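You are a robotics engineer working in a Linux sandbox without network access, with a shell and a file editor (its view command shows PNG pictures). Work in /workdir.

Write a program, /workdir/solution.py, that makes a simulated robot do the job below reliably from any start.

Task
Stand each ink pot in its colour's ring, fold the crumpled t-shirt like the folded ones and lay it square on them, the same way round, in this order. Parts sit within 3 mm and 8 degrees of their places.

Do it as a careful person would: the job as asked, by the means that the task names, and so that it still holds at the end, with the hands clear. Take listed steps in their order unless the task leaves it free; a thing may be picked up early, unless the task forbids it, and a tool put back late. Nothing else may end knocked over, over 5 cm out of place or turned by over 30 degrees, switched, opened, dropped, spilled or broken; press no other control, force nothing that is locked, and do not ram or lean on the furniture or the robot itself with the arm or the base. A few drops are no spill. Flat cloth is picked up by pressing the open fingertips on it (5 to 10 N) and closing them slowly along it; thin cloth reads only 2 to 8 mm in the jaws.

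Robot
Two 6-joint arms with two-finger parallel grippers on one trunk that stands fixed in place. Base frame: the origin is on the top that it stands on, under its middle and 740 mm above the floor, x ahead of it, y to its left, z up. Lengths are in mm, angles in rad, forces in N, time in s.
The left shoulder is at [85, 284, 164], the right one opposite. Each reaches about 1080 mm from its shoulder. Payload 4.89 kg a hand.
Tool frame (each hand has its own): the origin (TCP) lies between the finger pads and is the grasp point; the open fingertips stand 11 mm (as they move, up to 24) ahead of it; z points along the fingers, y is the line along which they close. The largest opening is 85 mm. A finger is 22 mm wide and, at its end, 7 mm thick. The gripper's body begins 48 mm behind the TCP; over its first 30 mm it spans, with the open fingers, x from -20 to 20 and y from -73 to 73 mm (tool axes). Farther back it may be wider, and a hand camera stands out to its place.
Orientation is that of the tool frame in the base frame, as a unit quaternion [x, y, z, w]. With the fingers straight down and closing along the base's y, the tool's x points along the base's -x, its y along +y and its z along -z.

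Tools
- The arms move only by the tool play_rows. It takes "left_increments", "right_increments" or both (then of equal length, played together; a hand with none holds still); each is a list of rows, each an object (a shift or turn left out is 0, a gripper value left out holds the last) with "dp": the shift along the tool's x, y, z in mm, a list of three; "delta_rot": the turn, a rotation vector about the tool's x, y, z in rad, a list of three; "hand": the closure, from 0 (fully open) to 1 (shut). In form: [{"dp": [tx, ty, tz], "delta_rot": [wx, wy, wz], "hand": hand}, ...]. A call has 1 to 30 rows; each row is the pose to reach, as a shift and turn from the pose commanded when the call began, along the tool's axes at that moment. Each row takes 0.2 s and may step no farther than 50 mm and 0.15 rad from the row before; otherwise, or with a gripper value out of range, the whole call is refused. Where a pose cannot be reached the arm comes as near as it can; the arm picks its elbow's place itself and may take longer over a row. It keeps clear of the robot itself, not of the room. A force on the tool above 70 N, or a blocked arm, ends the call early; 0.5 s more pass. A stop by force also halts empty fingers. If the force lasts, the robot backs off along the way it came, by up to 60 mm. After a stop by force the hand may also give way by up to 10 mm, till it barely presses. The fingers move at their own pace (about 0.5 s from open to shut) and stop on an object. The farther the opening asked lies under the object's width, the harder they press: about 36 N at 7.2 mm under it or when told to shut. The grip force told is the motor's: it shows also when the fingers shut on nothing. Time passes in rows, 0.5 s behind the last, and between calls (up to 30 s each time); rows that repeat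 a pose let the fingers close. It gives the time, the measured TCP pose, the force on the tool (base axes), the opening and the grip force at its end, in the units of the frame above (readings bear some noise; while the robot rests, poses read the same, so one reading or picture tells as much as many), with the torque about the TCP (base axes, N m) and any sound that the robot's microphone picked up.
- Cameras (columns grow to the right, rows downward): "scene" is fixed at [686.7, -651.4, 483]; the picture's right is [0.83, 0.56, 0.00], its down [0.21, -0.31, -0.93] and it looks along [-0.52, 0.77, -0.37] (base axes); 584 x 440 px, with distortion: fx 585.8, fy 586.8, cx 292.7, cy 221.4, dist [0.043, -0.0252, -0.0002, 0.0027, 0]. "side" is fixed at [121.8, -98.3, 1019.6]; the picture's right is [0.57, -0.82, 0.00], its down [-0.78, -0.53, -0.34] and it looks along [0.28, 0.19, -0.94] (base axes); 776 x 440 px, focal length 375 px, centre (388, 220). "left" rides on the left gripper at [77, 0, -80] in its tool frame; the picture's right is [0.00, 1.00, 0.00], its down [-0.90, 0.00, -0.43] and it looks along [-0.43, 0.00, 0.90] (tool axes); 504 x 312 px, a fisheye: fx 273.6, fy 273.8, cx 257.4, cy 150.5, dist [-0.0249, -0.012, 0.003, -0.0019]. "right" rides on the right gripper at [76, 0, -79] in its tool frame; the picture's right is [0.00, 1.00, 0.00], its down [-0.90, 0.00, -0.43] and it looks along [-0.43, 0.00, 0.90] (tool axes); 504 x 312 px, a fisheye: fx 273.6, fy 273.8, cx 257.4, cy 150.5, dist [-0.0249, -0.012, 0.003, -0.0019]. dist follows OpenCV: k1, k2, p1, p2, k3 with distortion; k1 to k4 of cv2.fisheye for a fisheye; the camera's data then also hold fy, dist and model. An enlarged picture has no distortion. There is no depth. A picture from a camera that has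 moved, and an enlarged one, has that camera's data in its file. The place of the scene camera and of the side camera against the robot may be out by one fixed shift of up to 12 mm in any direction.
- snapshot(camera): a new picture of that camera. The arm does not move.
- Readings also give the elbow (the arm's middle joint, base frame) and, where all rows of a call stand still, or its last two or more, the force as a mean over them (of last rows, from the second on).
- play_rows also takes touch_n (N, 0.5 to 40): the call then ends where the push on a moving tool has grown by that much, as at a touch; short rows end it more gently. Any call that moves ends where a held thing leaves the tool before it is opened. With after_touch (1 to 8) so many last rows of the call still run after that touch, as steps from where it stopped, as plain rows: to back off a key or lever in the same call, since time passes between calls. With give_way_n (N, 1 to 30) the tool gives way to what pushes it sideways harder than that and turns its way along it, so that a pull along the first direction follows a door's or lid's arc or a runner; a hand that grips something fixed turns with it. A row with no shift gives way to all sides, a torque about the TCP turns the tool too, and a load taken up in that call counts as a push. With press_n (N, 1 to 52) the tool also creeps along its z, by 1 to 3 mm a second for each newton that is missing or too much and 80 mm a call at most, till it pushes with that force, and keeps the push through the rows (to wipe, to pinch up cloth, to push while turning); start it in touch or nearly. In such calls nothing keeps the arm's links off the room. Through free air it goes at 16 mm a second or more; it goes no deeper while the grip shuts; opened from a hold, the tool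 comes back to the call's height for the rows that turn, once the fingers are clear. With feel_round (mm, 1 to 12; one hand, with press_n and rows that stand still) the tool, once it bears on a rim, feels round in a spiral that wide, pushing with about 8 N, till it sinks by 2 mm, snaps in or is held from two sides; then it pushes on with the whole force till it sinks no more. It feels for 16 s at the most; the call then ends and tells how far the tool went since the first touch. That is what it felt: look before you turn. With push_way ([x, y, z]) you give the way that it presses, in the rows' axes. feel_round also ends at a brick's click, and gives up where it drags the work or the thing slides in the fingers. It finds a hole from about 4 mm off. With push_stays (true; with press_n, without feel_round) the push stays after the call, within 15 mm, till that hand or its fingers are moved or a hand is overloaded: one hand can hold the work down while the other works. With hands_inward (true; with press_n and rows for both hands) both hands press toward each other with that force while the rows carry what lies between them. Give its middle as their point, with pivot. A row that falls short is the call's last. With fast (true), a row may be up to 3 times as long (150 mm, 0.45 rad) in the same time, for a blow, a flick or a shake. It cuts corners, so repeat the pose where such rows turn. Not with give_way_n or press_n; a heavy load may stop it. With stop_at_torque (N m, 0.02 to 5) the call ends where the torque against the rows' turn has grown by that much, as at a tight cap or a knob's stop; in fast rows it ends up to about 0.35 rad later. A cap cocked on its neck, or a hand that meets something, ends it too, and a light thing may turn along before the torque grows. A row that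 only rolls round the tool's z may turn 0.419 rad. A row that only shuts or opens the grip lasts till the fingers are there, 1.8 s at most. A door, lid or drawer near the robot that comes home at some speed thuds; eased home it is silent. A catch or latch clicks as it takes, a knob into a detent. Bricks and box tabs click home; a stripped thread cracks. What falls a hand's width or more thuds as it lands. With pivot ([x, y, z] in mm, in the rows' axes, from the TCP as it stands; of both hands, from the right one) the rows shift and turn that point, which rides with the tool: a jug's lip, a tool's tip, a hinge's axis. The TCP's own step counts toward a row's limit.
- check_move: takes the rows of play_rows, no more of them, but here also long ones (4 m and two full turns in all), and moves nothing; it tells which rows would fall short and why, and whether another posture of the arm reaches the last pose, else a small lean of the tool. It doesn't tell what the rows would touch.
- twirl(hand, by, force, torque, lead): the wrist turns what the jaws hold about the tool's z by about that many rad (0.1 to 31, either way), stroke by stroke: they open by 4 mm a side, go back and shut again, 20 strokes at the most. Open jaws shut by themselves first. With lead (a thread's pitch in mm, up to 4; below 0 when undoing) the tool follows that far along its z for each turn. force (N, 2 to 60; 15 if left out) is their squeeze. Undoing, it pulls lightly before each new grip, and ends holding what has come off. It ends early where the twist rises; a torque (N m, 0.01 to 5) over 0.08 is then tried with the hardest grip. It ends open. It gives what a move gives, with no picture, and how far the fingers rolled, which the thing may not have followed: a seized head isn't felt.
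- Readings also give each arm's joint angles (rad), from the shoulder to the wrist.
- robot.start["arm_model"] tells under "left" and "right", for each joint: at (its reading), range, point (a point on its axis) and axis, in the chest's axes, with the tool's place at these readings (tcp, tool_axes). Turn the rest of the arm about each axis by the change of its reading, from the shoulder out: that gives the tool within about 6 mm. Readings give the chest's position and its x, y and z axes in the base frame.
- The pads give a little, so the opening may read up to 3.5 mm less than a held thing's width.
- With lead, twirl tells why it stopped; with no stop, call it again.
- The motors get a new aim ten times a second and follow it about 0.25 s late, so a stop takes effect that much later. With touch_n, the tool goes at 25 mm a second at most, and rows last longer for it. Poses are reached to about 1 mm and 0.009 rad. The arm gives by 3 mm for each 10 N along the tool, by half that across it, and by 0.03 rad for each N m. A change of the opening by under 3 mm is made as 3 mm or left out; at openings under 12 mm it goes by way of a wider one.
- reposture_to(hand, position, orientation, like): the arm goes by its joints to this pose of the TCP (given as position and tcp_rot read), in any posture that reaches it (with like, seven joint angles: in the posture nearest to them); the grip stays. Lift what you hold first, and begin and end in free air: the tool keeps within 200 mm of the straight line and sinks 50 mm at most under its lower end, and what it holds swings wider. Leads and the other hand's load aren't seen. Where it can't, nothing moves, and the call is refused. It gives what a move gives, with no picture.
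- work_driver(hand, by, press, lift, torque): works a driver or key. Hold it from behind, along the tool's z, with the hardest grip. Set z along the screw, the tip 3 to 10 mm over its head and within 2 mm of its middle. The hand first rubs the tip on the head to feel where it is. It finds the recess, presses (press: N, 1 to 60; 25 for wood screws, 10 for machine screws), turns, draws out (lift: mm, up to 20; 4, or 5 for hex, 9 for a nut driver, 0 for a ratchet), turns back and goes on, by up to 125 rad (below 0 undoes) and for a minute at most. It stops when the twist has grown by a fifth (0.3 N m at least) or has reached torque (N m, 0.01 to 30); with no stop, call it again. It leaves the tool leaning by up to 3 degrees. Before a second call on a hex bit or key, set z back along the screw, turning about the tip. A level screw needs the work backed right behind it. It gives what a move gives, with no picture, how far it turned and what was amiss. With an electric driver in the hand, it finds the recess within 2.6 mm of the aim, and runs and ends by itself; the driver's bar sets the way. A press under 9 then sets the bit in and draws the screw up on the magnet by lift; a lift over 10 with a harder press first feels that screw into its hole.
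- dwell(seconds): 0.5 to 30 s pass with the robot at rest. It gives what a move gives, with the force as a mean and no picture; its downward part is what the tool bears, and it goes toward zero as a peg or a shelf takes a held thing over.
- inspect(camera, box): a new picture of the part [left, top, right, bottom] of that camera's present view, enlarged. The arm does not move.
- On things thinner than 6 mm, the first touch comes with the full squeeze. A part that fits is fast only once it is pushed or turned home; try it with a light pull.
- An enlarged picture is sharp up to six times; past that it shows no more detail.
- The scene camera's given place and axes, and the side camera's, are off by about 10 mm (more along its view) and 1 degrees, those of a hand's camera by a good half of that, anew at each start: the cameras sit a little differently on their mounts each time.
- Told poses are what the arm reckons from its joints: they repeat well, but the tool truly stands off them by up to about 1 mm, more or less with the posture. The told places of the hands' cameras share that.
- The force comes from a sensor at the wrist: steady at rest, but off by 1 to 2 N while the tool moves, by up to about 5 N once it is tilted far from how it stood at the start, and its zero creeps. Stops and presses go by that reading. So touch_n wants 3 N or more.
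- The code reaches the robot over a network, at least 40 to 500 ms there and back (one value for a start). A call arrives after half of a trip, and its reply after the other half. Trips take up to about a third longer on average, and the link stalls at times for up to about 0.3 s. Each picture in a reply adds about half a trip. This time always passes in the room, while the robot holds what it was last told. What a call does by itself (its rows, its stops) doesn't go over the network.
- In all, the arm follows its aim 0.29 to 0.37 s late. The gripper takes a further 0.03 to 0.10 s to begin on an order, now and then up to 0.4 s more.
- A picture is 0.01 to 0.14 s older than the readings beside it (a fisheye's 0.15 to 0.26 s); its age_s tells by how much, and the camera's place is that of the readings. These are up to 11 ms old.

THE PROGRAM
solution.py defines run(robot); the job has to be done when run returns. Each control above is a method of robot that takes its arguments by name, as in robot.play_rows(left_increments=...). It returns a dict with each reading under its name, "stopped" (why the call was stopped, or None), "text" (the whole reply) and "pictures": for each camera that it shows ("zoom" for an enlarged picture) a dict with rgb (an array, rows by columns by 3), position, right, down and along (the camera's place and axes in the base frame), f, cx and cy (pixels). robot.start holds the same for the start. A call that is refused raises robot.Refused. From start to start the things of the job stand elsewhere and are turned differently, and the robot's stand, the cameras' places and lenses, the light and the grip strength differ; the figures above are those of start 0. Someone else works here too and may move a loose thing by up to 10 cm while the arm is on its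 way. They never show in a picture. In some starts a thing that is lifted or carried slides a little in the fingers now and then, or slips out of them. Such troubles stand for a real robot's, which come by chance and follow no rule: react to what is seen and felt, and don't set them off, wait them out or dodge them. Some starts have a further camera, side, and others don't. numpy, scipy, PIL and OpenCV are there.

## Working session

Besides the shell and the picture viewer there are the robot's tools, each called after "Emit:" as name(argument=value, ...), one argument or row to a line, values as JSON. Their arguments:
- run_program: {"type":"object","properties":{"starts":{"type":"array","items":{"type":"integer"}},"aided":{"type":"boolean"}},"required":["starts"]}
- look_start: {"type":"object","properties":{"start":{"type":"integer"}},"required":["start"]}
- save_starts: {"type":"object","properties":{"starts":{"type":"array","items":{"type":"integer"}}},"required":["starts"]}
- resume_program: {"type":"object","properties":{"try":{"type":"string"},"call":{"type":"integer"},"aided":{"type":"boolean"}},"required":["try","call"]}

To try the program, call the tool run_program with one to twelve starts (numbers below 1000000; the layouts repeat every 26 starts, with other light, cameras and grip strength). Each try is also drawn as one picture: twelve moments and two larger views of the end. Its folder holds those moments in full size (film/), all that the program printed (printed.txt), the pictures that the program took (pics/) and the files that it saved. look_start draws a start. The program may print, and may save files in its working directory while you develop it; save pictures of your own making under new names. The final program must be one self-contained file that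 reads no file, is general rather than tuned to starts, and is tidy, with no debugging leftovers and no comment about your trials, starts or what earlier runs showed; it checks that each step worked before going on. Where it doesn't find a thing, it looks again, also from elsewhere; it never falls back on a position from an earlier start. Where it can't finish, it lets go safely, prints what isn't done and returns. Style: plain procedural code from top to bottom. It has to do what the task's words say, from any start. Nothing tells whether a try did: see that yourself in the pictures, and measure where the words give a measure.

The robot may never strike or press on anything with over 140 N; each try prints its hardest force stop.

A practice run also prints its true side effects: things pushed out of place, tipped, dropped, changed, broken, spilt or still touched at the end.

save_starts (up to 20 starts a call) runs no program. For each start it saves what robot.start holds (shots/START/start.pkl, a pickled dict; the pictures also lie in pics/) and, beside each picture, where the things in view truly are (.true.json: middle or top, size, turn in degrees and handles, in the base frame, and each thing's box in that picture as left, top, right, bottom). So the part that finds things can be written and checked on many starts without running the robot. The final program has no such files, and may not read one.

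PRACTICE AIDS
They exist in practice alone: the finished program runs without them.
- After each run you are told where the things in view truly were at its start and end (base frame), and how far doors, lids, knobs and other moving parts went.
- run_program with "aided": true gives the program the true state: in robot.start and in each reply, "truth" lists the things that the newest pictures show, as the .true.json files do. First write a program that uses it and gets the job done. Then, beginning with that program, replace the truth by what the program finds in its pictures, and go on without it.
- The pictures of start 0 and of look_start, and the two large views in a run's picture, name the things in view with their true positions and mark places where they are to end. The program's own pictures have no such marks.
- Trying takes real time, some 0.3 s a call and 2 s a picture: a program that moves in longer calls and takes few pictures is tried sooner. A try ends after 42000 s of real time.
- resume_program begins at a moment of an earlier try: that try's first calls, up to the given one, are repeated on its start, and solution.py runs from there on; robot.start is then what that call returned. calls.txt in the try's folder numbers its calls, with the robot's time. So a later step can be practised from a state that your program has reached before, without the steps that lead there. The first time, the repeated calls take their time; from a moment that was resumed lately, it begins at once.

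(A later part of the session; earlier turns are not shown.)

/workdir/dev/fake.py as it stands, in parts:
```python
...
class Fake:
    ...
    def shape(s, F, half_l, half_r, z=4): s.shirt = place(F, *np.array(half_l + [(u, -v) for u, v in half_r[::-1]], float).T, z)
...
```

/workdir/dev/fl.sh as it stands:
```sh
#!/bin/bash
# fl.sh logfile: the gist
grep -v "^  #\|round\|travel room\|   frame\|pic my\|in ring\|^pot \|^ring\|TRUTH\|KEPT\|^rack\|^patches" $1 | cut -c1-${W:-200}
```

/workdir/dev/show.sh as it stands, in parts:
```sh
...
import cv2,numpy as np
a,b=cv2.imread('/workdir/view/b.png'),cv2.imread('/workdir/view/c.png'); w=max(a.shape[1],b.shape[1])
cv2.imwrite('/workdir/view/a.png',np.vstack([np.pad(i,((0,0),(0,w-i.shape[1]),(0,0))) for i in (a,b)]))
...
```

```bash
cd /workdir && cat > dev/ends3.py <<'E'
import sys,glob,cv2,numpy as np
run=sys.argv[1]; rows=[]
for s in sys.argv[2:]:
    d=f'/workdir/runs/{run}_start{s}/my/'
    def L(p): return sorted(f for f in glob.glob(d+p) if '_o' not in f[-7:])
    side=[f for f in L('*_side_o.jpg') or sorted(glob.glob(d+'*_side_o.jpg'))]
    fs=[side[-1].replace('_o.jpg','.png')] if side else [None]
    sh=sorted(glob.glob(d+'*_shift_o.jpg')); fs.append(sh[-1].replace('_o.jpg','.png') if sh else None)
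    for t in ('half','end','return'):
        x=sorted(glob.glob(d+f'*_{t}_o.jpg')); 
        # the zoom is the first picture of the last look
        x=[f.replace('_o.jpg','.png') for f in x]; x=[f for f in x if cv2.imread(f).shape[:2]!=(312,504)]
        fs.append(x[-1] if x else None)
    ims=[]
    for f in fs:
        im=np.zeros((380,380,3),np.uint8) if f is None else cv2.resize(cv2.imread(f),(380,380),interpolation=cv2.INTER_AREA)
        cv2.putText(im,f'{s} {f and f.split("/")[-1]}',(4,16),0,.5,(0,0,255),1); ims.append(im)
    rows.append(np.hstack(ims))
cv2.imwrite('/workdir/view/b.png',np.vstack(rows))
E
python3 dev/ends3.py 050 340 349 359 360 338; for s in 340 349 359 360 338; do echo == $s; W=200 dev/fl.sh runs/050_start$s/log.txt | sed -n '/^home/,$p' | grep -E "^(BEST|plan|strip|holds|juts|packet|end|   askew|   flat|FETCHED|RETURNED|frame)" | cut -c1-190; done
```

```text
== 340
plan 0.0 {'left': [[679, 435, 24, 0, 0], [605, 332, 32, 0, 0]], 'right': [[428, -729, 260, 0, 0], [428, -729, 260, 0, 0]]}
   askew {'left': 0.0} room 43.8
BEST [2785.1, [295.0, 35.0, -70.0]] of 162
BEST [778.4, [295.0, 50.0, -60.0]] of 850
plan 179.2 {'left': [[825, 618, 24, 0, 0], [524, 59, 38, 15, -26]], 'right': [[612, 309, 26, 1, 10], [183, -149, 37, -8, -16]]}
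   askew {'left': 0.0, 'right': 0.0} room 23.2
plan 501.5 {'left': [[376, 249, 26, -9, -5], [363, 261, 39, -14, 11]], 'right': [[144, 125, 27, -17, -9], [110, 163, 37, -26, 21]]}
   askew {'left': 0.0, 'right': 0.0} room 16.4
frame [356.3, -152.0, -70.9] hem -419.8 tips [[1.4, 50.7], [-1.4, -53.4]] edges [[-133.0, 150.2], [-190.0, 187.1], [-160.2, 164.8], [-157.8, 160.0], [-151.8, 147.6]]
   flat? hem -419.8 edges [[-155.7, -157.4, -157.3, -159.1, -159.5, -160.7, -160.2], [148.9, 154.7, 157.7, 160.2, 161.7, 163.8, 164.8]] printed 0.0
FETCHED [899.8, 586.9, 133.2] for [704.6, 392.3, 136.2]
FETCHED [705.1, 394.8, 135.0] for [704.6, 392.3, 136.2]
holds [[-397.2, 147.1], [-110.0, 186.0]]
plan 136.6 {'left': [[355, 259, 27, -6, 18], [265, 229, 41, -32, 7]], 'right': [[483, 8, 24, 0, 0], [333, -44, 42, 0, 0]]}
   askew {'left': 0.0, 'right': 0.0} room 21.4
frame [368.1, -149.1, -71.0] hem -430.0 tips [[-0.0, 52.1], [0.0, -50.4]] edges [[-138.4, 86.4], [-192.9, 86.1], [-162.0, 89.9], [-161.1, 86.1], [-155.9, 73.2]]
holds [[-110.0, 193.3]]
plan 3.1 {'right': [[161, -99, 26, 3, -9], [326, -47, 42, 0, 0]], 'left': [[511, 584, 260, 0, 0], [511, 584, 260, 0, 0]]}
   askew {'right': -0.0} room 32.6
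frame [359.9, -152.7, -73.2] hem -427.3 tips [[-1.1, 50.5], [1.0, -49.9]] edges [[-86.0, 85.8], [-87.5, 85.3], [-93.3, 86.6], [-142.7, 82.7], [-164.3, 67.3]]
holds [[-372.8, 164.0]]
plan 79.0 {'right': [[112, 149, 27, -9, 29], [249, 195, 44, -20, 14]], 'left': [[511, 584, 260, 0, 0], [511, 584, 260, 0, 0]]}
   askew {'right': 0.0} room 24.7
frame [360.3, -153.0, -71.4] hem -426.7 tips [[0.8, 50.9], [-0.8, -49.6]] edges [[-85.7, 87.0], [-86.0, 87.6], [-91.6, 91.0], [-92.9, 88.8], [-77.6, 70.8]]
strip here [1334.6, 182.2]
BEST [596.0, [535.0, -55.0, -40.0]] of 1776
strip there [535.0, -55.0, -40.0] [364.6, 61.6]
plan 41.7 {'left': [[300, 207, 26, -29, -10], [299, 224, 25, -26, -31]], 'right': [[384, -82, 25, 0, 0], [518, 18, 26, 0, 0]]}
   askew {'left': 0.0, 'right': 0.0} room 31.6
frame [536.9, -57.3, -39.3] hem -437.1 tips [[-0.8, 53.3], [0.8, -49.5]] edges [[-84.0, 87.9], [-85.7, 87.4], [-91.3, 87.7], [-94.4, 87.9], [-78.3, 84.0]]
frame [537.0, -57.3, -39.3] hem -436.9 tips [[-0.8, 53.0], [0.8, -49.8]] edges [[-84.3, 87.6], [-85.9, 87.2], [-91.5, 87.5], [-94.5, 87.8], [-78.4, 83.9]]
juts 1.3 [68.2, -58.3]
plan 500.0 {'left': [[271, 270, 23, -26, -31], [573, 17, 53, -7, -32]], 'right': [[176, 151, 25, -3, 30], [496, -103, 54, -1, 10]]}
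   askew {'left': 0.0, 'right': 45.0} room 25.6
packet [-236.6, -102.2] [1.4, 94.5]
plan 61.4 {'left': [[413, 137, 29, -11, -16], [843, 359, 98, 0, 0]], 'right': [[328, 6, 29, 5, 8], [735, 252, 100, 14, 14]]}
   askew {'left': 0.0, 'right': 0.0} room 28.3
end [-114.6, -94.0] [114.6, 97.9] [109.8, 89.6]
RETURNED [887.1, 583.7, 136.6] for [1071.4, 774.7, 136.2]
RETURNED [1069.5, 769.6, 138.8] for [1071.4, 774.7, 136.2]
== 349
plan 0.0 {'left': [[719, 462, 24, 0, 0], [612, 319, 32, 0, 0]], 'right': [[428, -729, 260, 0, 0], [428, -729, 260, 0, 0]]}
   askew {'left': 0.0} room 39.6
BEST [2872.9, [325.0, 35.0, -60.0]] of 191
BEST [713.0, [295.0, 50.0, -60.0]] of 923
plan 223.6 {'left': [[751, 685, 24, 0, 0], [529, 60, 38, 5, -30]], 'right': [[616, 325, 26, 2, 10], [183, -149, 37, -8, -16]]}
   askew {'left': -20.0, 'right': 0.0} room 23.7
plan 412.7 {'left': [[347, 236, 27, -17, -10], [356, 271, 40, -24, 3]], 'right': [[120, 109, 27, -26, -15], [118, 127, 36, -22, 20]]}
   askew {'left': 0.0, 'right': 0.0} room 19.1
frame [443.0, -147.5, -59.2] hem -433.1 tips [[0.4, 50.0], [-0.4, -51.5]] edges [[-139.2, 127.8], [-183.6, 197.4], [-160.7, 164.5], [-157.9, 159.6], [-159.1, 152.2]]
   flat? hem -433.1 edges [[-159.0, -157.1, -157.3, -157.5, -158.5, -159.4, -160.1], [151.5, 155.7, 158.1, 159.4, 161.0, 162.4, 164.0]] printed 0.0
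FETCHED [892.5, 586.0, 135.0] for [702.9, 391.3, 136.2]
FETCHED [705.0, 393.3, 135.6] for [702.9, 391.3, 136.2]
holds [[-415.8, 149.2], [-110.0, 199.9]]
plan 175.7 {'left': [[350, 272, 27, -10, 17], [264, 222, 41, -33, 0]], 'right': [[546, 42, 24, 0, 0], [388, -52, 42, 0, 0]]}
   askew {'left': 0.0, 'right': 0.0} room 19.2
frame [451.8, -141.7, -58.9] hem -441.0 tips [[0.2, 50.2], [-0.2, -49.3]] edges [[-142.3, 86.1], [-187.0, 89.9], [-162.4, 92.8], [-159.9, 90.7], [-160.0, 83.4]]
holds [[-110.0, 186.4]]
plan 0.0 {'right': [[247, -136, 24, 0, 0], [383, -55, 42, 0, 0]], 'left': [[511, 584, 260, 0, 0], [511, 584, 260, 0, 0]]}
   askew {'right': 0.0} room 50.5
frame [438.7, -154.0, -61.7] hem -442.0 tips [[-0.1, 48.3], [0.1, -48.5]] edges [[-83.2, 84.8], [-84.2, 88.4], [-88.4, 90.9], [-114.0, 89.3], [-165.6, 81.9]]
holds [[-393.1, 166.2]]
plan 30.0 {'right': [[124, 109, 27, -14, 27], [248, 180, 44, -9, 17]], 'left': [[511, 584, 260, 0, 0], [511, 584, 260, 0, 0]]}
   askew {'right': 0.0} room 31.6
frame [441.1, -153.5, -60.0] hem -441.2 tips [[0.9, 49.6], [-0.7, -48.6]] edges [[-80.6, 85.3], [-83.8, 90.3], [-90.2, 94.6], [-97.8, 94.8], [-86.8, 88.1]]
strip here [790.7, 188.0]
BEST [639.4, [535.0, -70.0, -40.0]] of 1572
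strip there [535.0, -70.0, -40.0] [335.6, 123.0]
plan 45.4 {'left': [[311, 187, 26, -26, -15], [299, 209, 25, -26, -31]], 'right': [[450, -79, 26, 0, 0], [518, 3, 25, 0, 0]]}
   askew {'left': 0.0, 'right': 0.0} room 30.2
frame [534.8, -76.2, -40.4] hem -443.8 tips [[-0.7, 50.3], [0.7, -49.3]] edges [[-80.4, 87.6], [-85.5, 91.2], [-91.4, 93.0], [-97.3, 93.4], [-85.8, 90.9]]
frame [534.8, -76.2, -40.4] hem -443.8 tips [[-0.7, 50.3], [0.7, -49.3]] edges [[-80.4, 87.7], [-85.5, 91.2], [-91.4, 93.0], [-97.3, 93.4], [-85.8, 90.9]]
juts 1.3 [74.1, -66.5]
plan 365.1 {'left': [[268, 271, 23, -26, -31], [591, -10, 53, -8, -32]], 'right': [[162, 143, 25, 13, 15], [495, -129, 52, 0, 0]]}
   askew {'left': 0.0, 'right': 0.0} room 17.3
packet [-226.2, -99.0] [3.5, 99.6]
plan 134.3 {'left': [[431, 118, 29, -13, -15], [843, 359, 98, 0, 0]], 'right': [[326, 1, 29, 7, 7], [737, 251, 100, 14, 14]]}
   askew {'left': 0.0, 'right': 0.0} room 22.2
end [-116.1, -108.7] [111.1, 99.6] [108.5, 90.0]
RETURNED [899.1, 587.8, 137.0] for [1073.3, 777.4, 136.2]
RETURNED [1077.4, 778.7, 139.3] for [1073.3, 777.4, 136.2]
== 359
plan 0.0 {'left': [[744, 406, 24, 0, 0], [645, 287, 32, 0, 0]], 'right': [[428, -729, 260, 0, 0], [428, -729, 260, 0, 0]]}
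   askew {'left': 0.0} room 45.0
BEST [2337.7, [310.0, 35.0, -50.0]] of 159
BEST [392.7, [310.0, 5.0, -60.0]] of 826
plan 139.3 {'left': [[785, 631, 24, 0, 0], [547, 13, 38, -3, -24]], 'right': [[642, 266, 26, 2, 10], [205, -194, 33, -25, -14]]}
   askew {'left': 0.0, 'right': 0.0} room 25.3
plan 146.4 {'left': [[382, 214, 26, -9, -5], [300, 266, 36, -25, 16]], 'right': [[158, 87, 27, -17, -10], [90, 97, 40, -24, -1]]}
   askew {'left': 0.0, 'right': 0.0} room 24.9
frame [445.5, -127.9, -50.5] hem -434.9 tips [[0.4, 52.3], [-0.4, -52.1]] edges [[-138.8, 147.8], [-189.1, 198.6], [-163.6, 161.7], [-160.9, 159.8], [-156.0, 159.4]]
   flat? hem -434.9 edges [[-156.4, -157.7, -158.4, -160.5, -162.2, -163.2, -163.6], [159.0, 159.7, 159.5, 159.9, 160.1, 159.6, 161.6]] printed 0.0
FETCHED [893.8, 588.3, 136.0] for [704.9, 394.5, 135.9]
FETCHED [708.8, 395.8, 136.3] for [704.9, 394.5, 135.9]
holds [[-414.0, 153.3], [-110.0, 198.7]]
plan 143.1 {'left': [[298, 270, 27, -19, 23], [215, 204, 41, -39, 2]], 'right': [[518, 74, 25, 0, 0], [378, -41, 42, 0, 0]]}
   askew {'left': 0.0, 'right': 0.0} room 25.0
frame [449.3, -123.2, -51.0] hem -441.8 tips [[0.0, 52.6], [-0.0, -50.3]] edges [[-141.5, 90.4], [-192.4, 93.8], [-163.4, 94.9], [-161.2, 89.9], [-157.3, 78.3]]
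holds [[-110.0, 197.0]]
plan 10.5 {'right': [[233, -147, 27, 12, -15], [374, -37, 44, 6, -8]], 'left': [[511, 584, 260, 0, 0], [511, 584, 260, 0, 0]]}
   askew {'right': 0.0} room 42.5
frame [440.5, -135.1, -52.3] hem -436.1 tips [[0.5, 50.0], [-0.3, -51.7]] edges [[-88.1, 88.0], [-89.4, 91.9], [-88.8, 93.3], [-133.6, 88.1], [-170.5, 74.4]]
holds [[-385.5, 167.8]]
plan 87.2 {'right': [[94, 69, 27, -26, 16], [204, 160, 44, -16, 10]], 'left': [[511, 584, 260, 0, 0], [511, 584, 260, 0, 0]]}
   askew {'right': 20.0} room 27.2
frame [439.5, -134.3, -51.7] hem -432.6 tips [[0.9, 50.7], [-1.1, -51.2]] edges [[-86.5, 89.2], [-88.3, 93.5], [-90.4, 95.8], [-91.6, 88.4], [-71.8, 69.3]]
strip here [726.2, 90.9]
BEST [575.5, [355.0, -40.0, -80.0]] of 1466
strip there [355.0, -40.0, -80.0] [364.4, 62.5]
plan 49.0 {'left': [[265, 187, 25, -32, -25], [345, 324, 26, -19, -3]], 'right': [[438, -59, 26, 0, 0], [389, 27, 26, 0, 0]]}
   askew {'left': 0.0, 'right': 0.0} room 32.9
frame [359.3, -45.7, -79.2] hem -436.8 tips [[-0.8, 49.4], [0.8, -48.0]] edges [[-85.6, 87.7], [-88.8, 92.1], [-92.7, 93.8], [-92.3, 88.9], [-70.5, 74.5]]
frame [359.3, -45.7, -79.2] hem -437.1 tips [[-0.7, 49.4], [0.7, -48.0]] edges [[-85.6, 87.7], [-88.7, 92.1], [-92.6, 93.9], [-92.0, 89.2], [-70.2, 74.9]]
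juts 4.6 [57.0, -51.9]
plan 597.0 {'left': [[353, 383, 23, -40, -8], [419, -19, 51, -11, -31]], 'right': [[241, 343, 25, -25, 17], [299, -47, 53, 16, 7]]}
   askew {'left': 0.0, 'right': -45.0} room 21.2
packet [-213.3, -95.5] [19.5, 101.5]
plan 55.8 {'left': [[403, 162, 29, -19, -4], [849, 367, 98, 0, 0]], 'right': [[255, 130, 27, 0, 0], [747, 255, 100, 13, 14]]}
   askew {'left': 0.0, 'right': 0.0} room 29.9
end [-115.5, -101.4] [111.6, 102.9] [109.5, 90.2]
RETURNED [895.4, 586.8, 140.1] for [1074.0, 774.9, 135.9]
RETURNED [1071.1, 776.6, 141.0] for [1074.0, 774.9, 135.9]
== 360
BEST [1818.8, [250.0, 170.0, 30.0]] of 15
BEST [360.5, [310.0, 125.0, 0.0]] of 387
plan 54.3 {'left': [[284, 290, 27, -18, -7], [430, 328, 36, 0, 0]], 'right': [[341, 72, 24, 0, 0], [430, -78, 36, 0, 0]]}
   askew {'left': 0.0, 'right': 0.0} room 30.5
plan 275.0 {'left': [[190, 261, 25, 3, 40], [19, 180, 40, -15, 26]], 'right': [[173, 4, 27, 1, 19], [157, -47, 39, -18, 1]]}
   askew {'left': 0.0, 'right': 0.0} room 20.5
frame [436.9, 280.6, 29.7] hem -433.4 tips [[-0.5, 49.7], [0.6, -50.7]] edges [[-147.2, 134.3], [-189.1, 189.9], [-162.2, 165.7], [-160.7, 161.3], [-159.1, 156.7]]
   flat? hem -433.4 edges [[-160.0, -158.5, -159.4, -160.5, -161.4, -162.3, -162.7], [156.3, 158.0, 159.7, 161.5, 162.5, 163.4, 165.3]] printed 0.0
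holds [[-110.0, 189.4]]
plan 27.1 {'left': [[265, 385, 27, -26, -15], [339, 239, 44, -9, -5]], 'right': [[428, -729, 260, 0, 0], [428, -729, 260, 0, 0]]}
   askew {'left': -0.0} room 37.7
frame [428.8, 297.3, 32.9] hem -432.3 tips [[-1.1, 49.7], [1.2, -48.4]] edges [[-141.0, 85.4], [-186.6, 89.7], [-160.9, 96.6], [-157.8, 121.3], [-155.8, 158.4]]
holds [[-394.9, 158.9]]
plan 449.7 {'left': [[33, 195, 25, -34, 21], [95, 93, 44, -17, 10]], 'right': [[428, -729, 260, 0, 0], [428, -729, 260, 0, 0]]}
   askew {'left': -65.0} room 33.3
frame [431.0, 296.4, 31.9] hem -432.9 tips [[-1.7, 49.8], [1.7, -48.4]] edges [[-143.4, 83.0], [-189.0, 89.6], [-162.5, 99.2], [-159.8, 107.5], [-159.3, 104.7]]
holds [[-414.1, 158.8], [-110.0, 191.3]]
plan 19.1 {'right': [[156, -45, 24, 0, 0], [98, 63, 44, -24, 3]], 'left': [[431, 88, 24, 0, 0], [343, 229, 42, 0, 0]]}
   askew {'right': 0.0, 'left': 0.0} room 29.2
frame [436.8, 285.4, 29.5] hem -437.1 tips [[-2.4, 49.3], [2.4, -50.7]] edges [[-87.8, 81.7], [-87.9, 86.2], [-90.6, 90.3], [-93.4, 94.9], [-91.9, 90.2]]
strip here [179.2, 346.6]
frame [436.8, 285.4, 29.5] hem -437.2 tips [[-2.5, 49.7], [2.5, -50.3]] edges [[-87.5, 82.0], [-87.7, 86.4], [-90.5, 90.3], [-93.5, 94.8], [-92.1, 90.0]]
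juts 4.3 [71.7, -76.0]
plan 159.3 {'left': [[43, 135, 25, -10, 17], [403, 349, 51, -13, -7]], 'right': [[113, 0, 25, -15, 26], [478, 212, 54, -10, 17]]}
   askew {'left': 0.0, 'right': 0.0} room 21.8
packet [-226.4, -95.2] [-3.0, 97.4]
plan 375.1 {'left': [[223, 240, 29, -10, 17], [390, 684, 99, -15, 9]], 'right': [[301, 108, 28, -21, 35], [392, 528, 98, -15, 39]]}
   askew {'left': 0.0, 'right': 0.0} room 22.9
end [-110.6, -99.1] [112.6, 103.9] [108.6, 91.3]
== 338
BEST [533.4, [340.0, 155.0, 80.0]] of 508
BEST [197.8, [385.0, 110.0, 10.0]] of 1565
plan 24.1 {'left': [[305, 319, 26, -9, -4], [468, 331, 36, 0, 0]], 'right': [[376, 107, 24, 0, 0], [538, -69, 36, 0, 0]]}
   askew {'left': 0.0, 'right': 0.0} room 32.3
plan 82.4 {'left': [[238, 217, 27, -3, 19], [175, -14, 40, -10, 2]], 'right': [[277, -26, 24, 0, 0], [441, -61, 38, 0, 0]]}
   askew {'left': 0.0, 'right': 0.0} room 32.1
frame [375.0, 362.1, 79.3] hem -427.5 tips [[1.1, 50.9], [-1.0, -52.4]] edges [[-145.4, 134.1], [-188.9, 192.1], [-163.3, 165.3], [-159.3, 162.2], [-159.5, 152.6]]
   flat? hem -427.5 edges [[-158.9, -157.8, -158.4, -159.6, -160.3, -162.4, -163.0], [152.6, 155.8, 158.4, 162.2, 164.3, 164.8, 165.3]] printed 0.0
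holds [[-406.9, 151.9], [-110.0, 191.9]]
plan 61.6 {'right': [[163, -16, 26, 2, 10], [276, -38, 44, 2, 10]], 'left': [[177, 270, 25, 7, 40], [350, 251, 43, -13, 12]]}
   askew {'right': 0.0, 'left': 0.0} room 33.8
frame [369.3, 360.4, 77.8] hem -427.3 tips [[-0.2, 51.9], [0.2, -51.2]] edges [[-149.9, 85.5], [-190.4, 80.6], [-163.4, 78.7], [-158.8, 81.5], [-158.3, 67.7]]
holds [[-405.9, 158.8], [-110.0, 191.5]]
plan 0.0 {'right': [[425, -67, 24, 0, 0], [300, -40, 42, 0, 0]], 'left': [[520, 215, 24, 0, 0], [356, 251, 42, 0, 0]]}
   askew {'right': 0.0, 'left': 0.0} room 56.3
frame [379.8, 358.5, 78.9] hem -429.6 tips [[0.7, 51.3], [-0.8, -50.4]] edges [[-87.4, 85.9], [-85.5, 81.9], [-84.2, 81.7], [-83.8, 86.5], [-81.9, 71.7]]
strip here [67.1, 155.7]
frame [379.8, 358.5, 78.9] hem -429.5 tips [[0.9, 50.7], [-0.9, -51.0]] edges [[-87.9, 85.4], [-85.9, 81.5], [-84.3, 81.6], [-83.7, 86.6], [-81.6, 72.0]]
juts 2.5 [52.8, -64.1]
plan 72.4 {'left': [[244, -37, 24, 10, -2], [324, 348, 49, 5, 28]], 'right': [[372, -57, 25, -19, 4], [448, 331, 54, -19, 4]]}
   askew {'left': 0.0, 'right': 0.0} room 25.8
packet [-224.8, -81.3] [12.6, 92.6]
plan 157.2 {'left': [[267, 170, 29, -10, 1], [487, 689, 98, 0, 0]], 'right': [[418, 148, 29, -30, 4], [483, 529, 98, 14, 39]]}
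   askew {'left': 0.0, 'right': 0.0} room 27.0
end [-113.5, -91.5] [106.8, 96.1] [109.2, 91.2]
```

View /workdir/view/b.png

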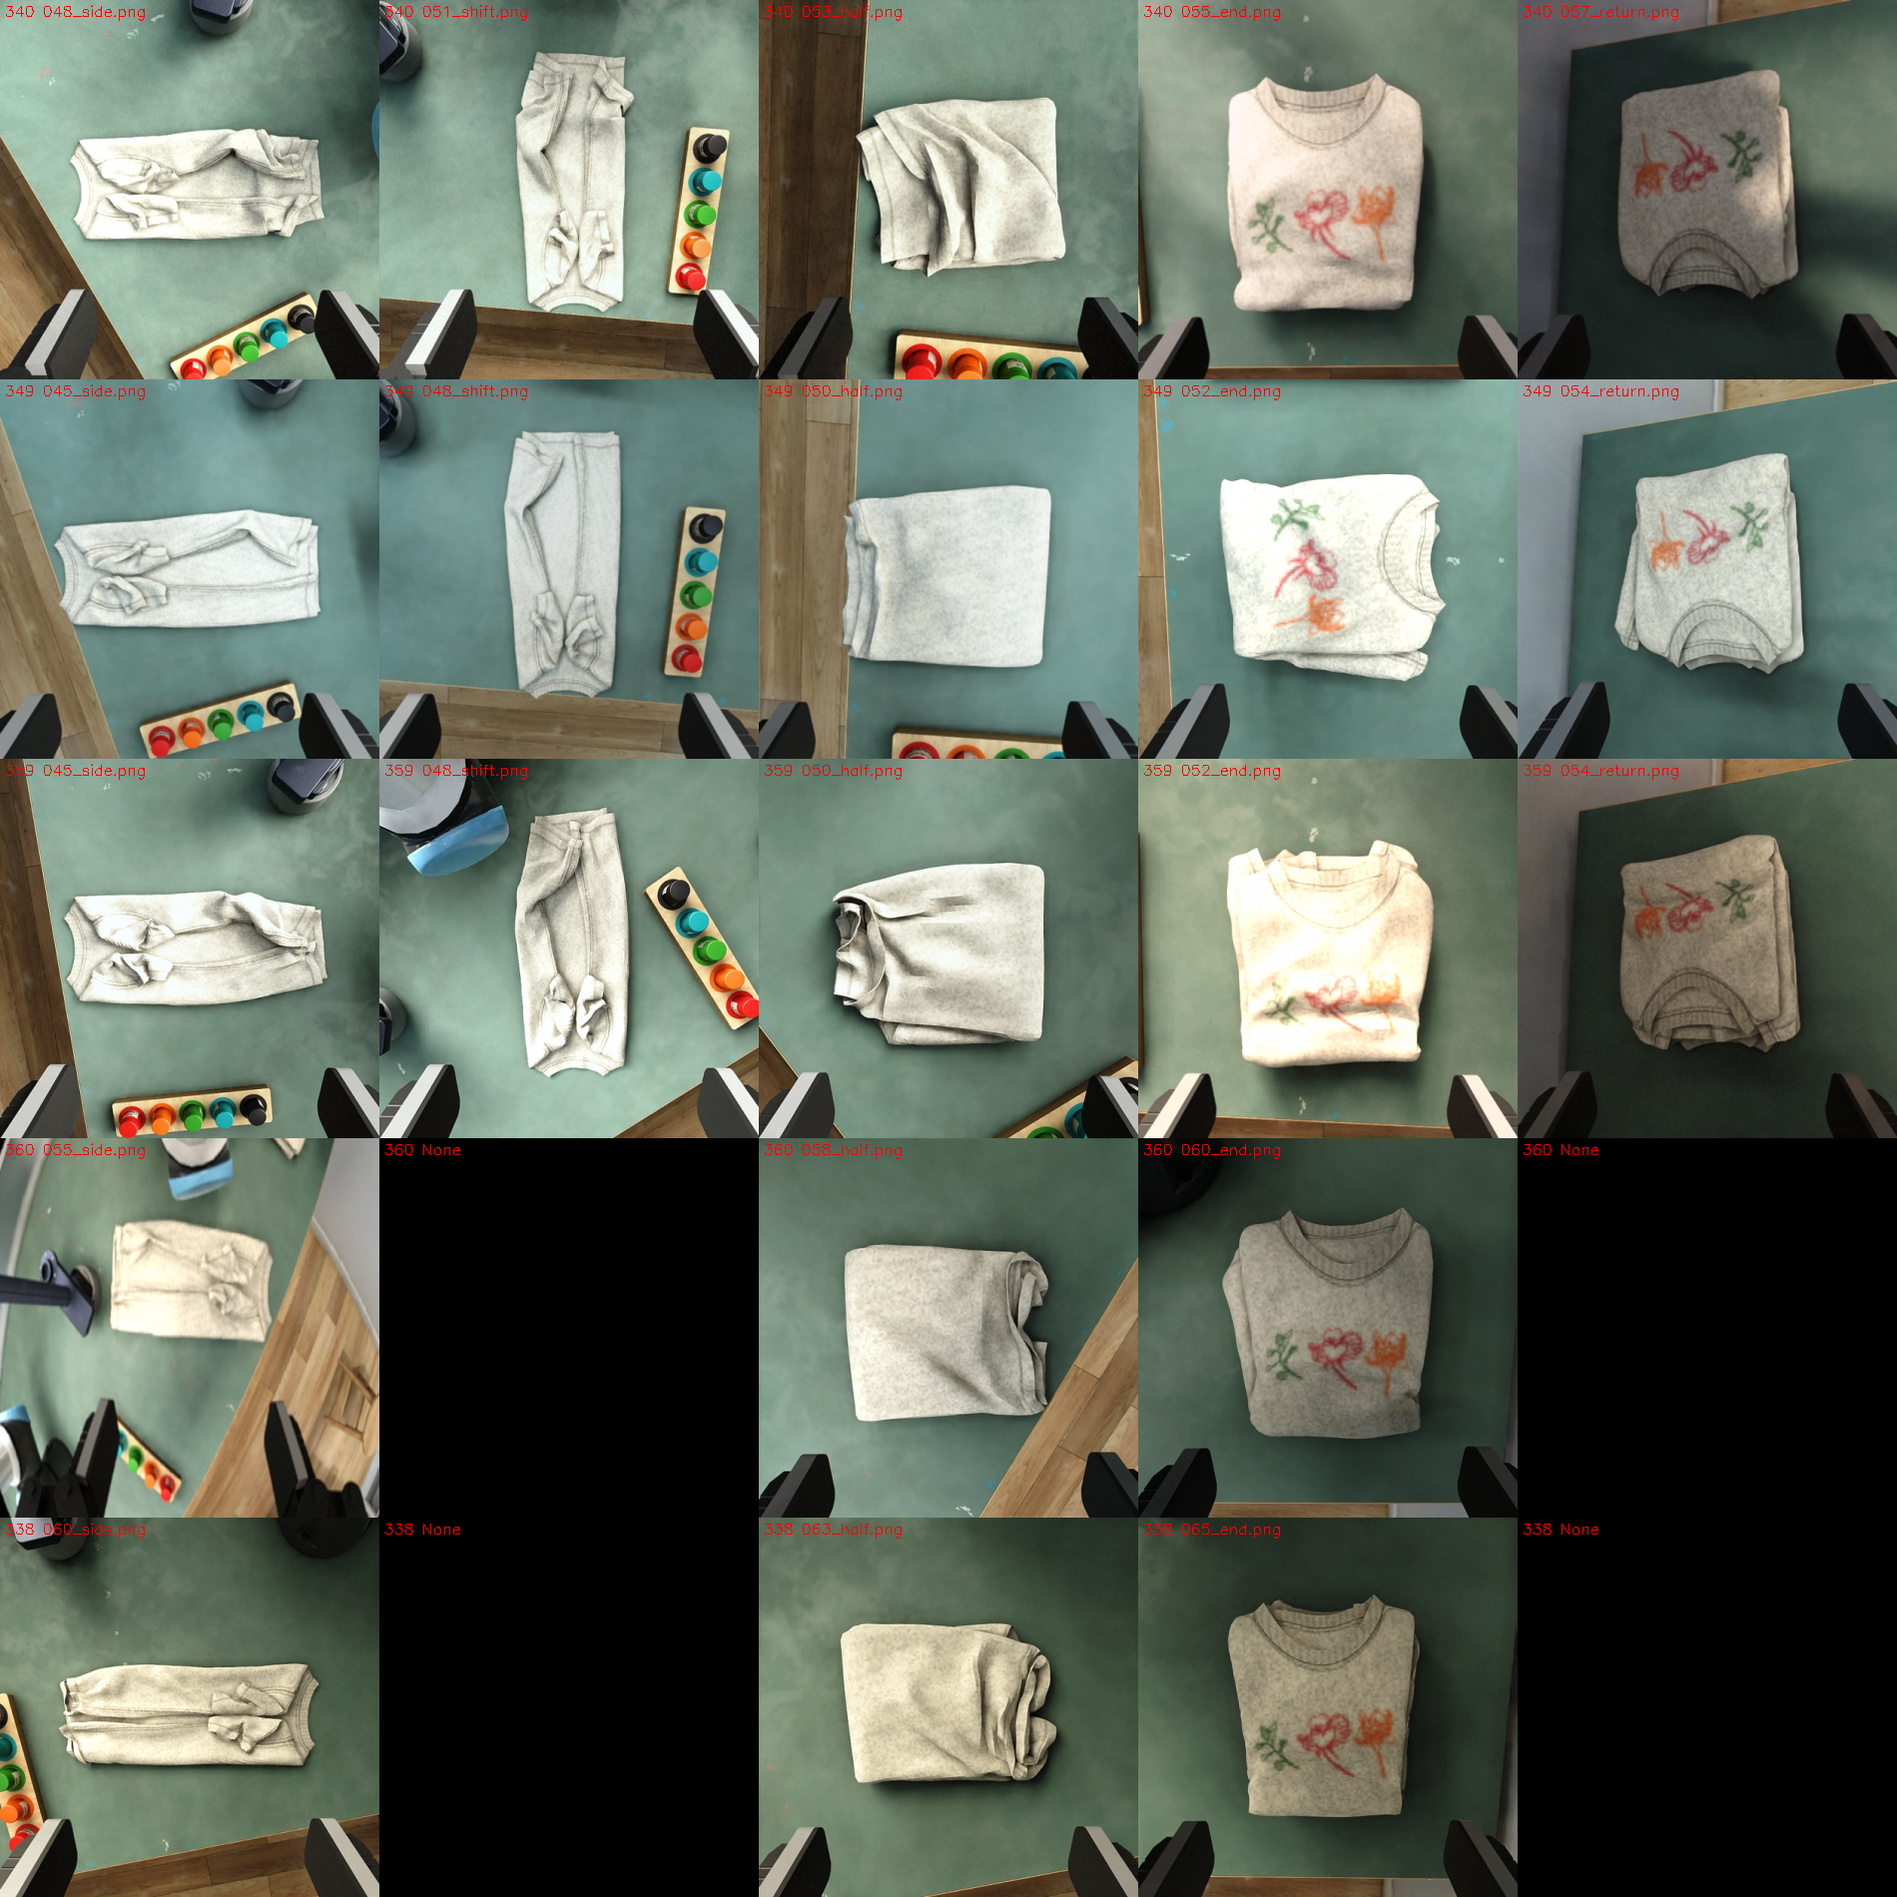

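```bash
cd /workdir && cat src/25_plan.py; cat /tmp/p5.py
```

```text
# ---------------------------------------------------------------- paths that leave room

ROOM = 32.                           # mm of clearance that counts as ample
TIGHT = 2.                           # and the least that will do


def tilt_to(z):
    """The shortest turn from fingers-down to fingers along z."""
    return spin(np.cross(-UP, z), np.degrees(np.arccos(np.clip(-z[2], -1, 1))))


def swing_of(hand, wrist):
    """Heading of the arm's plane, and the wrist's bearing and distance from the arm's foot."""
    bearing, radius = outward(hand, wrist), max(distance(wrist, FOOT[hand]), WRIST_SIDE + 1)
    return bearing + (1 if hand == 'left' else -1) * np.degrees(np.arcsin(WRIST_SIDE / radius)), bearing, radius


def arc(hand, a, b, bulge):
    """Closely spaced poses from a to b that go round the arm's foot, `bulge` mm wider halfway, and never wind the wrist through its stop."""
    ends = []
    for p, R in (a, b):
        swing, bearing, radius = swing_of(hand, p - TOOL * R[:, 2])
        ends.append(np.r_[bearing, radius, p[2], wrap(heading(-(tilt_to(R[:, 2]).T @ R)[:, 0]) - swing), R[:, 2]])
    poses = []
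    for t in np.linspace(0, 1, 17)[1:-1]:
        bearing, radius, z, twist, *along = ends[0] + t * (ends[1] - ends[0])
        wrist, along = at(FOOT[hand][:2] + (radius + bulge * np.sin(np.pi * t)) * direction(bearing), 0), unit(along)
        poses.append((at(wrist + TOOL * along, z), tilt_to(along) @ down(swing_of(hand, wrist)[0] + twist)))
    return poses + [b]


def spaced(poses, count=None):
    """Rows along a chain of poses, as few as the row limits allow or `count` of them."""
    cost = [max(np.linalg.norm(b[0] - a[0]) / 47, angle_between(a[1], b[1]) / 0.14, 1e-6) for a, b in zip(poses, poses[1:])]
    marks = np.r_[0, np.cumsum(cost)]
    rows = []
    for mark in np.linspace(0, marks[-1], (count or int(np.ceil(marks[-1]))) + 1)[1:]:
        k = min(np.searchsorted(marks, mark, 'right'), len(cost)) - 1
        rows.append(between(poses[k], poses[k + 1], (mark - marks[k]) / cost[k]))
    return rows


def chain_to(hand, start, goal, floor, bulge):
    """Poses from start to goal: straight up to `floor`, across, and straight down."""
    up, over = [(at(p, max(p[2], floor)), R) for p, R in (start, goal)]
    return [start, up] + arc(hand, up, over, bulge) + [goal]


def rest_pose(hand):
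    """Out of the way, on the arm's own side."""
    rests = [(at(FOOT[hand][:2] + 480 * direction(bearing), 260), down(bearing)) for bearing in np.arange(40, -40, -10) * (1 if hand == 'left' else -1)]
    return rests[np.argmax(np.minimum(arm_room(hand, *zip(*rests))[1], 2 * ROOM))]


def room_alone(hand, p, R):
    """The arm's least room at each pose while the other arm rests."""
    balls, room = arm_room(hand, p, R)
    return np.minimum(room, gap_between(balls, arm_balls(other_hand(hand), *rest_pose(other_hand(hand)))[0]))


def orders_of_travel(goals, floor):
    """Ways to reach the goals, the plainest first. Each is a list of stages: the goals of that stage, and the height to keep."""
    for height in (floor, floor + 120):
        yield [(goals, height)]
        for first in HANDS if len(goals) == 2 else ():
            yield [({hand: goals[hand]}, height) for hand in (first, other_hand(first))]
    for height in (floor, floor + 150):
        for first in HANDS:
            second = other_hand(first)
            yield [({hand: goal}, height) for hand, goal in ((first, rest_pose(first)), (second, goals.get(second)), (first, goals.get(first))) if goal]
        yield [({hand: rest_pose(hand) for hand in HANDS}, height), (goals, height)]


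def parted(poses, gap):
    """Poses of both hands, each moved by `gap` away from the other."""
    away = at(unit(unit((poses['left'][0] - poses['right'][0])[:2]) + [0, 1]), 0)
    return {hand: (poses[hand][0] + side * gap * away, poses[hand][1]) for hand, side in zip(HANDS, (1, -1))}


def ways_of_travel(goals, floor):
    """The orders of travel, then the same with wider arcs, and with the hands parting first or closing in at last."""
    for bulge in (0, 80, -60):
        yield from ((bulge, stages) for stages in orders_of_travel(goals, floor))
    for before, after in ((0, 60), (60, 0), (60, 60), (0, 120), (120, 0)) if len(goals) == 2 else ():
        first = [(parted({hand: pose(hand) for hand in HANDS}, before), floor)] * bool(before)
        yield from ((0, first + stages + [(goals, 0)] * bool(after)) for stages in orders_of_travel(parted(goals, after), floor))


def plan_travel(goals, floor, wanted, slowness=1):
    best = -1e9, None
    for bulge, stages in ways_of_travel(goals, floor):
        where, paths = {hand: pose(hand) for hand in HANDS}, {hand: [] for hand in HANDS}
        for targets, height in stages:
            chains = {hand: chain_to(hand, where[hand], goal, height, bulge) for hand, goal in targets.items()}
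            count = slowness * max(len(spaced(chain)) for chain in chains.values())
            for hand in HANDS:
                paths[hand] += spaced(chains[hand], count) if hand in chains else [where[hand]] * count
            where.update(targets)
        paths = {hand: paths[hand] for hand in HANDS if any(hand in targets for targets, _ in stages)}
        room = room_along(paths)
        if room > best[0] + 3:
            best = room, paths
        if room >= min(wanted, room_along({hand: path[:1] + path[-1:] for hand, path in paths.items()}) - 3):
            break
    log('   travel room', best[0]); best[0] < 5 and why_room(best[1])  # DEV
    if best[0] < min(TIGHT, room_along({hand: [pose(hand)] for hand in goals})) - 5:
        raise GiveUp('the arms have no room to get where they have to')
    return best[1]


def travel(goals, floor=120., openings=None, slowness=1):
    """Bring the hands to their goals (hand -> pose) through free air. Returns None, or why they stopped, as when a held thing is lost."""
    for attempt in range(3):
        nearly = attempt == 1 and all(np.linalg.norm(pose(hand)[0] - goal[0]) < 70 for hand, goal in goals.items())
        paths = plan_travel(goals, 0 if nearly else floor + 40 * attempt, ROOM * (1 + attempt), slowness)
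        count = len(next(iter(paths.values())))
        late = {hand: [None] * min(2, count - 1) + [gap] * count for hand, gap in (openings or {}).items()}
        why = play(paths, late)
        if why and ('blocked' in why or 'limit' in why):
            raise GiveUp('an arm has met something on its way')
        if why is None or STATE['reading']['stopped']:
            return why
        if attempt == 1:
            play(plan_travel({hand: rest_pose(hand) for hand in HANDS}, floor, ROOM))
    raise GiveUp('the arms cannot get where they have to')


def travel_alone(hand, goal, floor=120., opening=None):
    """One hand goes to its goal while the other makes way."""
    return travel({hand: goal, other_hand(hand): rest_pose(other_hand(hand))}, floor, None if opening is None else {hand: opening})


def tip_pose(tip, R):
    """The pose at which the lowest edge of the shut fingertips is as high as `tip`, and their middle is over it."""
    return np.asarray(tip, float) - TIP * R[..., 2] + UP * 11 * abs(R[..., 2, :1]), R


TILTS = np.array([(pitch, roll) for roll in (0, 15, -15, 30, -30, 45, -45) for pitch in (0, 10, -10, 20, -20, 32, -32, 45, -45, 58, -58)])
TILTED = np.array([down(0, *tilt) for tilt in TILTS])


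def crowding(room):
    return np.maximum(ROOM - room, 0) ** 2 / 4


def curtains(tracks):
    """For each pair of waypoints, points (as balls) of the cloth that hangs between them."""
    tops = np.linspace(*np.array(tracks)[[0, -1], :, :3], 5, axis=1)
    return np.hstack([np.dstack([tops * [1, 1, share], 0 * tops[..., 0]]) for share in (1, 0.8, 0.6, 0.4)])


def leanings(hand, track, cloth, turn, keep):
    """For each waypoint the likeliest tilts of this hand: their costs, numbers, positions, rotations and arm balls."""
    frames = []
    for n, (x, y, z, closing) in enumerate(track):
        # On the table both fingertips must touch, and near it an opening finger must not dig in.
        count = 9 if n == 0 or z < 4 else 55 if n == len(track) - 1 or z < 20 else len(TILTS)
        p, R = tip_pose([x, y, z], spin(UP, closing + turn) @ TILTED[:count])
        balls, room = arm_room(hand, p, R)
        above = []
        if n in (0, len(track) - 1):
            room = np.minimum(room, arm_room(hand, p + 80 * UP, R)[1] + 10)       # the hand comes and goes from above
            above = [arm_balls(hand, p + 60 * UP, R)[0]]
        cost = np.hypot(*TILTS[:count].T) ** 2 / (50 if n == 0 else 150 if n == len(track) - 1 else 600) + crowding(room)
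        cost += 2 * abs(abs(turn) - 90) * (n == 0)
        if n == len(track) - 1 and 4 < z < 35:
            cost += np.maximum(np.hypot(*TILTS[:count].T) - 30, 0) ** 2 / 4          # fingers that lie low rake the cloth as they leave it
        if z > 150:
            cost += crowding(gap_between(balls[:, :6], cloth[n]) - 10) / 2            # the cloth must not brush the shoulder
        best = np.argsort(cost)[:keep]
        if room.max() < TIGHT - 5:
            return None
        frames.append((cost[best], best, p[best], R[best], np.stack([balls] + above, 1)[best, :, SHOULDER_BALLS:]))
    return frames


def resting(hand, count):
    """The leanings of a hand that stays at rest."""
    p, R = rest_pose(hand)
    return [(np.zeros(1), np.zeros(1, int), p[None], R[None], arm_balls(hand, p, R)[0][:, None, SHOULDER_BALLS:])] * count


def least_cost(frames):
    return sum(frame_[0].min() for frame_ in frames)


def unwrung(ways):
    """The leanings once for each way to pinch, with a cost for pitching away from it in the air, which fans out folded layers."""
    variants = []
    for first, *rest in ways:
        for k in range(len(first[0])):
            twists = [(p[:, 2] > 200) * abs(TILTS[numbers, 0] - TILTS[first[1][k], 0]) for _, numbers, p, _, _ in rest]
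            variants.append([[part[k:k + 1] for part in first]] + [(f[0] + np.maximum(twist - 28, 0) ** 2 / 25, *f[1:]) for f, twist in zip(rest, twists)])
    return sorted(variants, key=least_cost)


def ways_to_follow(hand, track, cloth, keep, widely):
    """The leanings for either way round of the hand; where both are cramped, also for pinches that are more and more askew."""
    ways = []
    for askew, bearable in ((0, 0), (20, 70), (45, 700), (65, 700)):
        if widely or min(map(least_cost, ways), default=1e9) > bearable:
            ways += filter(None, (leanings(hand, track, cloth, turn, keep) for turn in sorted({90 - askew, 90 + askew, askew - 90, -90 - askew})))
    return sorted(ways, key=least_cost)[:8 if widely else 3]


def lean_together(first, second):
    """The smoothest run of tilts for both hands that keeps the arms apart: its cost, and each hand's poses."""
    totals = []
    for n, (a, b) in enumerate(zip(first, second)):
        total = a[0][:, None] + b[0][None] + crowding(gap_between(a[4][:, None], b[4][None]).min(2))
        if n:
            total = total + ((totals[-1][:, None] + change(first, n)[:, :, None]).min(0)[:, :, None] + change(second, n)).min(1)
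        totals.append(total)
    picks = [np.unravel_index(totals[-1].argmin(), totals[-1].shape)]
    for n in range(len(totals) - 1, 0, -1):
        before = totals[n - 1] + change(first, n)[:, picks[0][0], None] + change(second, n)[None, :, picks[0][1]]
        picks.insert(0, np.unravel_index(before.argmin(), before.shape))
    return totals[-1].min(), [[(f[2][pick[k]], f[3][pick[k]]) for f, pick in zip(frames, picks)] for k, frames in enumerate((first, second))]


def change(frames, n):
    """Cost of going from each tilt at the waypoint before n to each tilt at n."""
    length = np.linalg.norm(frames[n][2].mean(0) - frames[n - 1][2].mean(0))
    return ((TILTS[frames[n - 1][1]][:, None] - TILTS[frames[n][1]][None]) ** 2).sum(2) / (30 + length)


def crossed(spots):
    """Whether the arms would have to reach across each other, which they cannot do from apart."""
    return all(side * wrap(outward(hand, spots[hand]) - outward(hand, spots[other_hand(hand)])) < 0 for hand, side in zip(HANDS, (1, -1)))


def room_of(plan):
    return room_along(rows_through(plan, {hand: poses[0] for hand, poses in plan.items()}, 30))


def plan_grips(tracks, keep=24, limit=1e9, folded=False, widely=False):
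    """Which hand follows which of one or two tracks, and how it leans on the way. A track's waypoints are x, y, z of the fingertips and the
    heading along which the fingers close; the first is where they pinch. Returns a cost and hand -> poses, or None."""
    best = limit, None
    for hands in (HANDS, HANDS[::-1]):
        if len(tracks) == 2 and any(crossed({hand: track[n] for hand, track in zip(hands, tracks)}) for n in (0, -1)):
            continue
        options = []
        for hand, track in zip(hands, tracks):
            options.append(ways_to_follow(hand, track, curtains(tracks), keep, widely) if all(options) else [])
        if len(tracks) == 1:
            options.append([resting(hands[1], len(tracks[0]))])
        options = [unwrung(ways) for ways in options] if folded else options
        for first in options[0]:
            for second in options[1]:
                if least_cost(first + second) < best[0]:
                    cost, poses = lean_together(first, second)
                    plan = dict(zip(hands, poses))
                    cost += 2 * crowding(room_of(plan)) if cost < best[0] else 0
                    if cost < best[0]:
                        best = cost, plan
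    return best
exec(open('/tmp/p4.py').read())
for n,f in ((15,(324,-184.5,-79)),(21,(359,-182,-72.7)),(12,(410,-120,-70)),(16,(486,-84,-45)),(1,(622,48,-43)),(22,(427,261,30))):
    pinches,home,half=setup(n); berth=berth_of(home,half); STATE['blocks']=[STATE['blocks'][0],(berth,half,42.)]
    F=np.array(f,float); t0=time.time(); G=strip_place(F,berth,half,42.); t=time.time()-t0
    fin=lambda G:[desc(half_tracks(G,[(-432,66),(-432,-66)],218)),desc(packet_tracks(frame(place(G,-218,0),G[2]),berth,half,42.),folded=True)]
    print(n,f,fin(F),int(t))
    if G is not None: print('    ->',G,fin(G),'slide',desc(shifting_tracks(F,G)),[local(F,place(G,u,0)).round()-[u,0] for u in (-350,-60)],flush=True)
```

```bash
cd /workdir && cat src/20_arm.py; ls runs/050_start349/*.pkl
```

```text
# ---------------------------------------------------------------- the arms' shape, and room for it

FOOT = {'left': np.array([60., 420., 164.]), 'right': np.array([60., -420., 164.])}     # where an arm's first two axes meet
UPPER_ARM, FOREARM, WRIST_SIDE, WRIST, TOOL = 425., 392., 133.5, 100., 242.
# Balls (x, y, z, radius) that cover each link in its own axes, with the margin that the robot keeps from itself.
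LINKS = [np.array(balls, float) for balls in (
    [(0, 0, -105, 82), (0, 0, 5, 77)],
    [(80, 0, 0, 75), (143, 0, 0, 84), *[(138, y, 0, 56) for y in range(95, 356, 65)], (166, 425, 0, 75), (70, 425, 0, 66)],
    [*[(7, y, 0, 52) for y in range(10, 336, 65)], (2, 392, 0, 60), (64, 392, 0, 42), (126, 392, 0, 52)],
    [(-48, 0, 0, 44), (0, -28, 0, 50), (0, 34, 0, 47)],
    [(0, 0, -160, 42), (0, 0, -110, 34), (0, 48, -59, 24), (0, -48, -59, 24), (83, 0, -102, 23), (-50, 0, -94, 28), (0, 0, -8, 30), (0, 0, 11, 26)])]
SHOULDER_BALLS, WRIST_BALLS, FINGER_BALLS = 2, 20, 29                                   # where these begin among an arm's balls
TRUNK_BALLS = np.array([(6, 0, 25, 52), (-5, 0, 75, 38), (10, 0, 118, 24), (-70, 0, 118, 32),
                        *[(24 - 0.215 * z, 0, z, 19) for z in range(150, 900, 40)]], float)
SILL_DEPTH, SILL_HEIGHT = 72., 222.  # the window sill that sticks out of the wall behind the arms


def arm_balls(hand, p, R):
    """Balls (x, y, z, radius) that cover the arm with its tool at each of these poses, and the room left in its joints (mm)."""
    p, R = np.reshape(p, (-1, 3)), np.reshape(R, (-1, 3, 3))
    base = FOOT[hand] + 0 * p
    side = -1. if hand == 'left' else 1.
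    wrist = p - TOOL * R[:, :, 2]
    x, y, _ = (wrist - base).T
    radius = np.hypot(x, y)
    swing = np.arctan2(y, x) - side * np.arcsin(WRIST_SIDE / np.maximum(radius, WRIST_SIDE + 1))
    out = np.c_[np.cos(swing), np.sin(swing), 0 * swing]
    across = side * np.cross(UP, out)
    link = side * np.cross(R[:, :, 2], across)
    bend = np.linalg.norm(link, axis=1)
    link /= np.maximum(bend, 1e-6)[:, None]
    forearm_end = wrist - WRIST_SIDE * across - WRIST * link
    h, v = ((forearm_end - base) * out).sum(1), (forearm_end - base)[:, 2]
    span = np.hypot(h, v)
    lift = np.arctan2(v, h) + np.arccos(np.clip((UPPER_ARM ** 2 + span ** 2 - FOREARM ** 2) / (2 * UPPER_ARM * span), -1, 1))
    upper = UPPER_ARM * (np.cos(lift)[:, None] * out + np.sin(lift)[:, None] * UP)
    roll = np.arctan2((R[:, :, 1] * link).sum(1), -(R[:, :, 0] * link).sum(1))
    room = np.min([3 * (UPPER_ARM + FOREARM - 2 - span), span - 150, radius - WRIST_SIDE - 40,
                   300 * (2.95 - abs(roll)), 300 * (bend - 0.3)], axis=0)
    elbow = base + upper
    frames = [(base, np.eye(3)), (base, np.dstack([across, upper / UPPER_ARM])), (elbow, np.dstack([across, (forearm_end - elbow) / FOREARM])),
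              (wrist, np.dstack([link, R[:, :, 2]])), (p, R)]
    centres = [origin[:, None] + balls[:, :axes.shape[-1]] @ np.swapaxes(axes, -1, -2) for (origin, axes), balls in zip(frames, LINKS)]
    return np.dstack([np.hstack(centres), np.tile(np.vstack(LINKS)[:, 3], (len(p), 1))]), room


def gap_between(a, b):
    """Least gap between two sets of balls, over any leading axes."""
    a, b = a.astype(np.float32), b.astype(np.float32)
    square = (a[..., :3] ** 2).sum(-1)[..., :, None] + (b[..., :3] ** 2).sum(-1)[..., None, :] - 2 * a[..., :3] @ np.swapaxes(b[..., :3], -1, -2)
    return (np.sqrt(np.maximum(square, 0)) - a[..., :, None, 3] - b[..., None, :, 3]).min((-1, -2))


def outside(points, F, half):
    """How far points lie outside the rectangle with these half sides, as seen from above."""
    return np.linalg.norm(np.maximum(abs(local(F, points)) - half, 0), axis=-1)


def arm_room(hand, p, R):
    """The arm's balls at each pose, and its least room there: in its joints, to the table, walls, trunk, itself and what stands about."""
    balls, room = arm_balls(hand, p, R)
    moving, links = balls[:, SHOULDER_BALLS:], balls[:, SHOULDER_BALLS:FINGER_BALLS]
    rooms = [room, (links[..., 2] - links[..., 3]).min(1) + 12, gap_between(balls[:, WRIST_BALLS:], balls[:, :9]), gap_between(moving, TRUNK_BALLS)]
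    for normal, limit in STATE['walls']:
        gap = limit - moving[..., :2] @ normal
        if normal[0] < -0.3:
            gap = np.minimum(gap - 25, np.hypot(np.maximum(gap - SILL_DEPTH, 0), np.maximum(abs(moving[..., 2] - SILL_HEIGHT) - 25, 0)))
        rooms.append((gap - moving[..., 3]).min(1) + 6)
    rooms += [(np.hypot(outside(links, F, half), np.maximum(links[..., 2] - top, 0)) - links[..., 3]).min(1) + 12 for F, half, top in STATE['blocks']]
    return balls, np.min(rooms, axis=0)


def room_along(paths):
    """Least room while the hands play these rows together; a hand without rows stands still."""
    arms = {hand: arm_room(hand, *zip(*paths.get(hand, [pose(hand)]))) for hand in HANDS}
    return float(min(gap_between(arms['left'][0], arms['right'][0]).min(), *(arms[hand][1].min() for hand in paths)))


def other_hand(hand):
    return 'right' if hand == 'left' else 'left'


def far_hand(spot):
    return max(HANDS, key=lambda hand: distance(spot, FOOT[hand]))


def far_reach(spot):
    """How far a place is from the foot of the arm that has farther to go."""
    return distance(spot, FOOT[far_hand(spot)])


def outward(hand, p):
    """Heading from the arm's foot to p."""
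    return heading(np.asarray(p)[:2] - FOOT[hand][:2])
runs/050_start349/keep159.pkl
runs/050_start349/keep167.pkl
runs/050_start349/keep79.pkl
runs/050_start349/keep88.pkl
runs/050_start349/short192.pkl
runs/050_start349/short193.pkl
```

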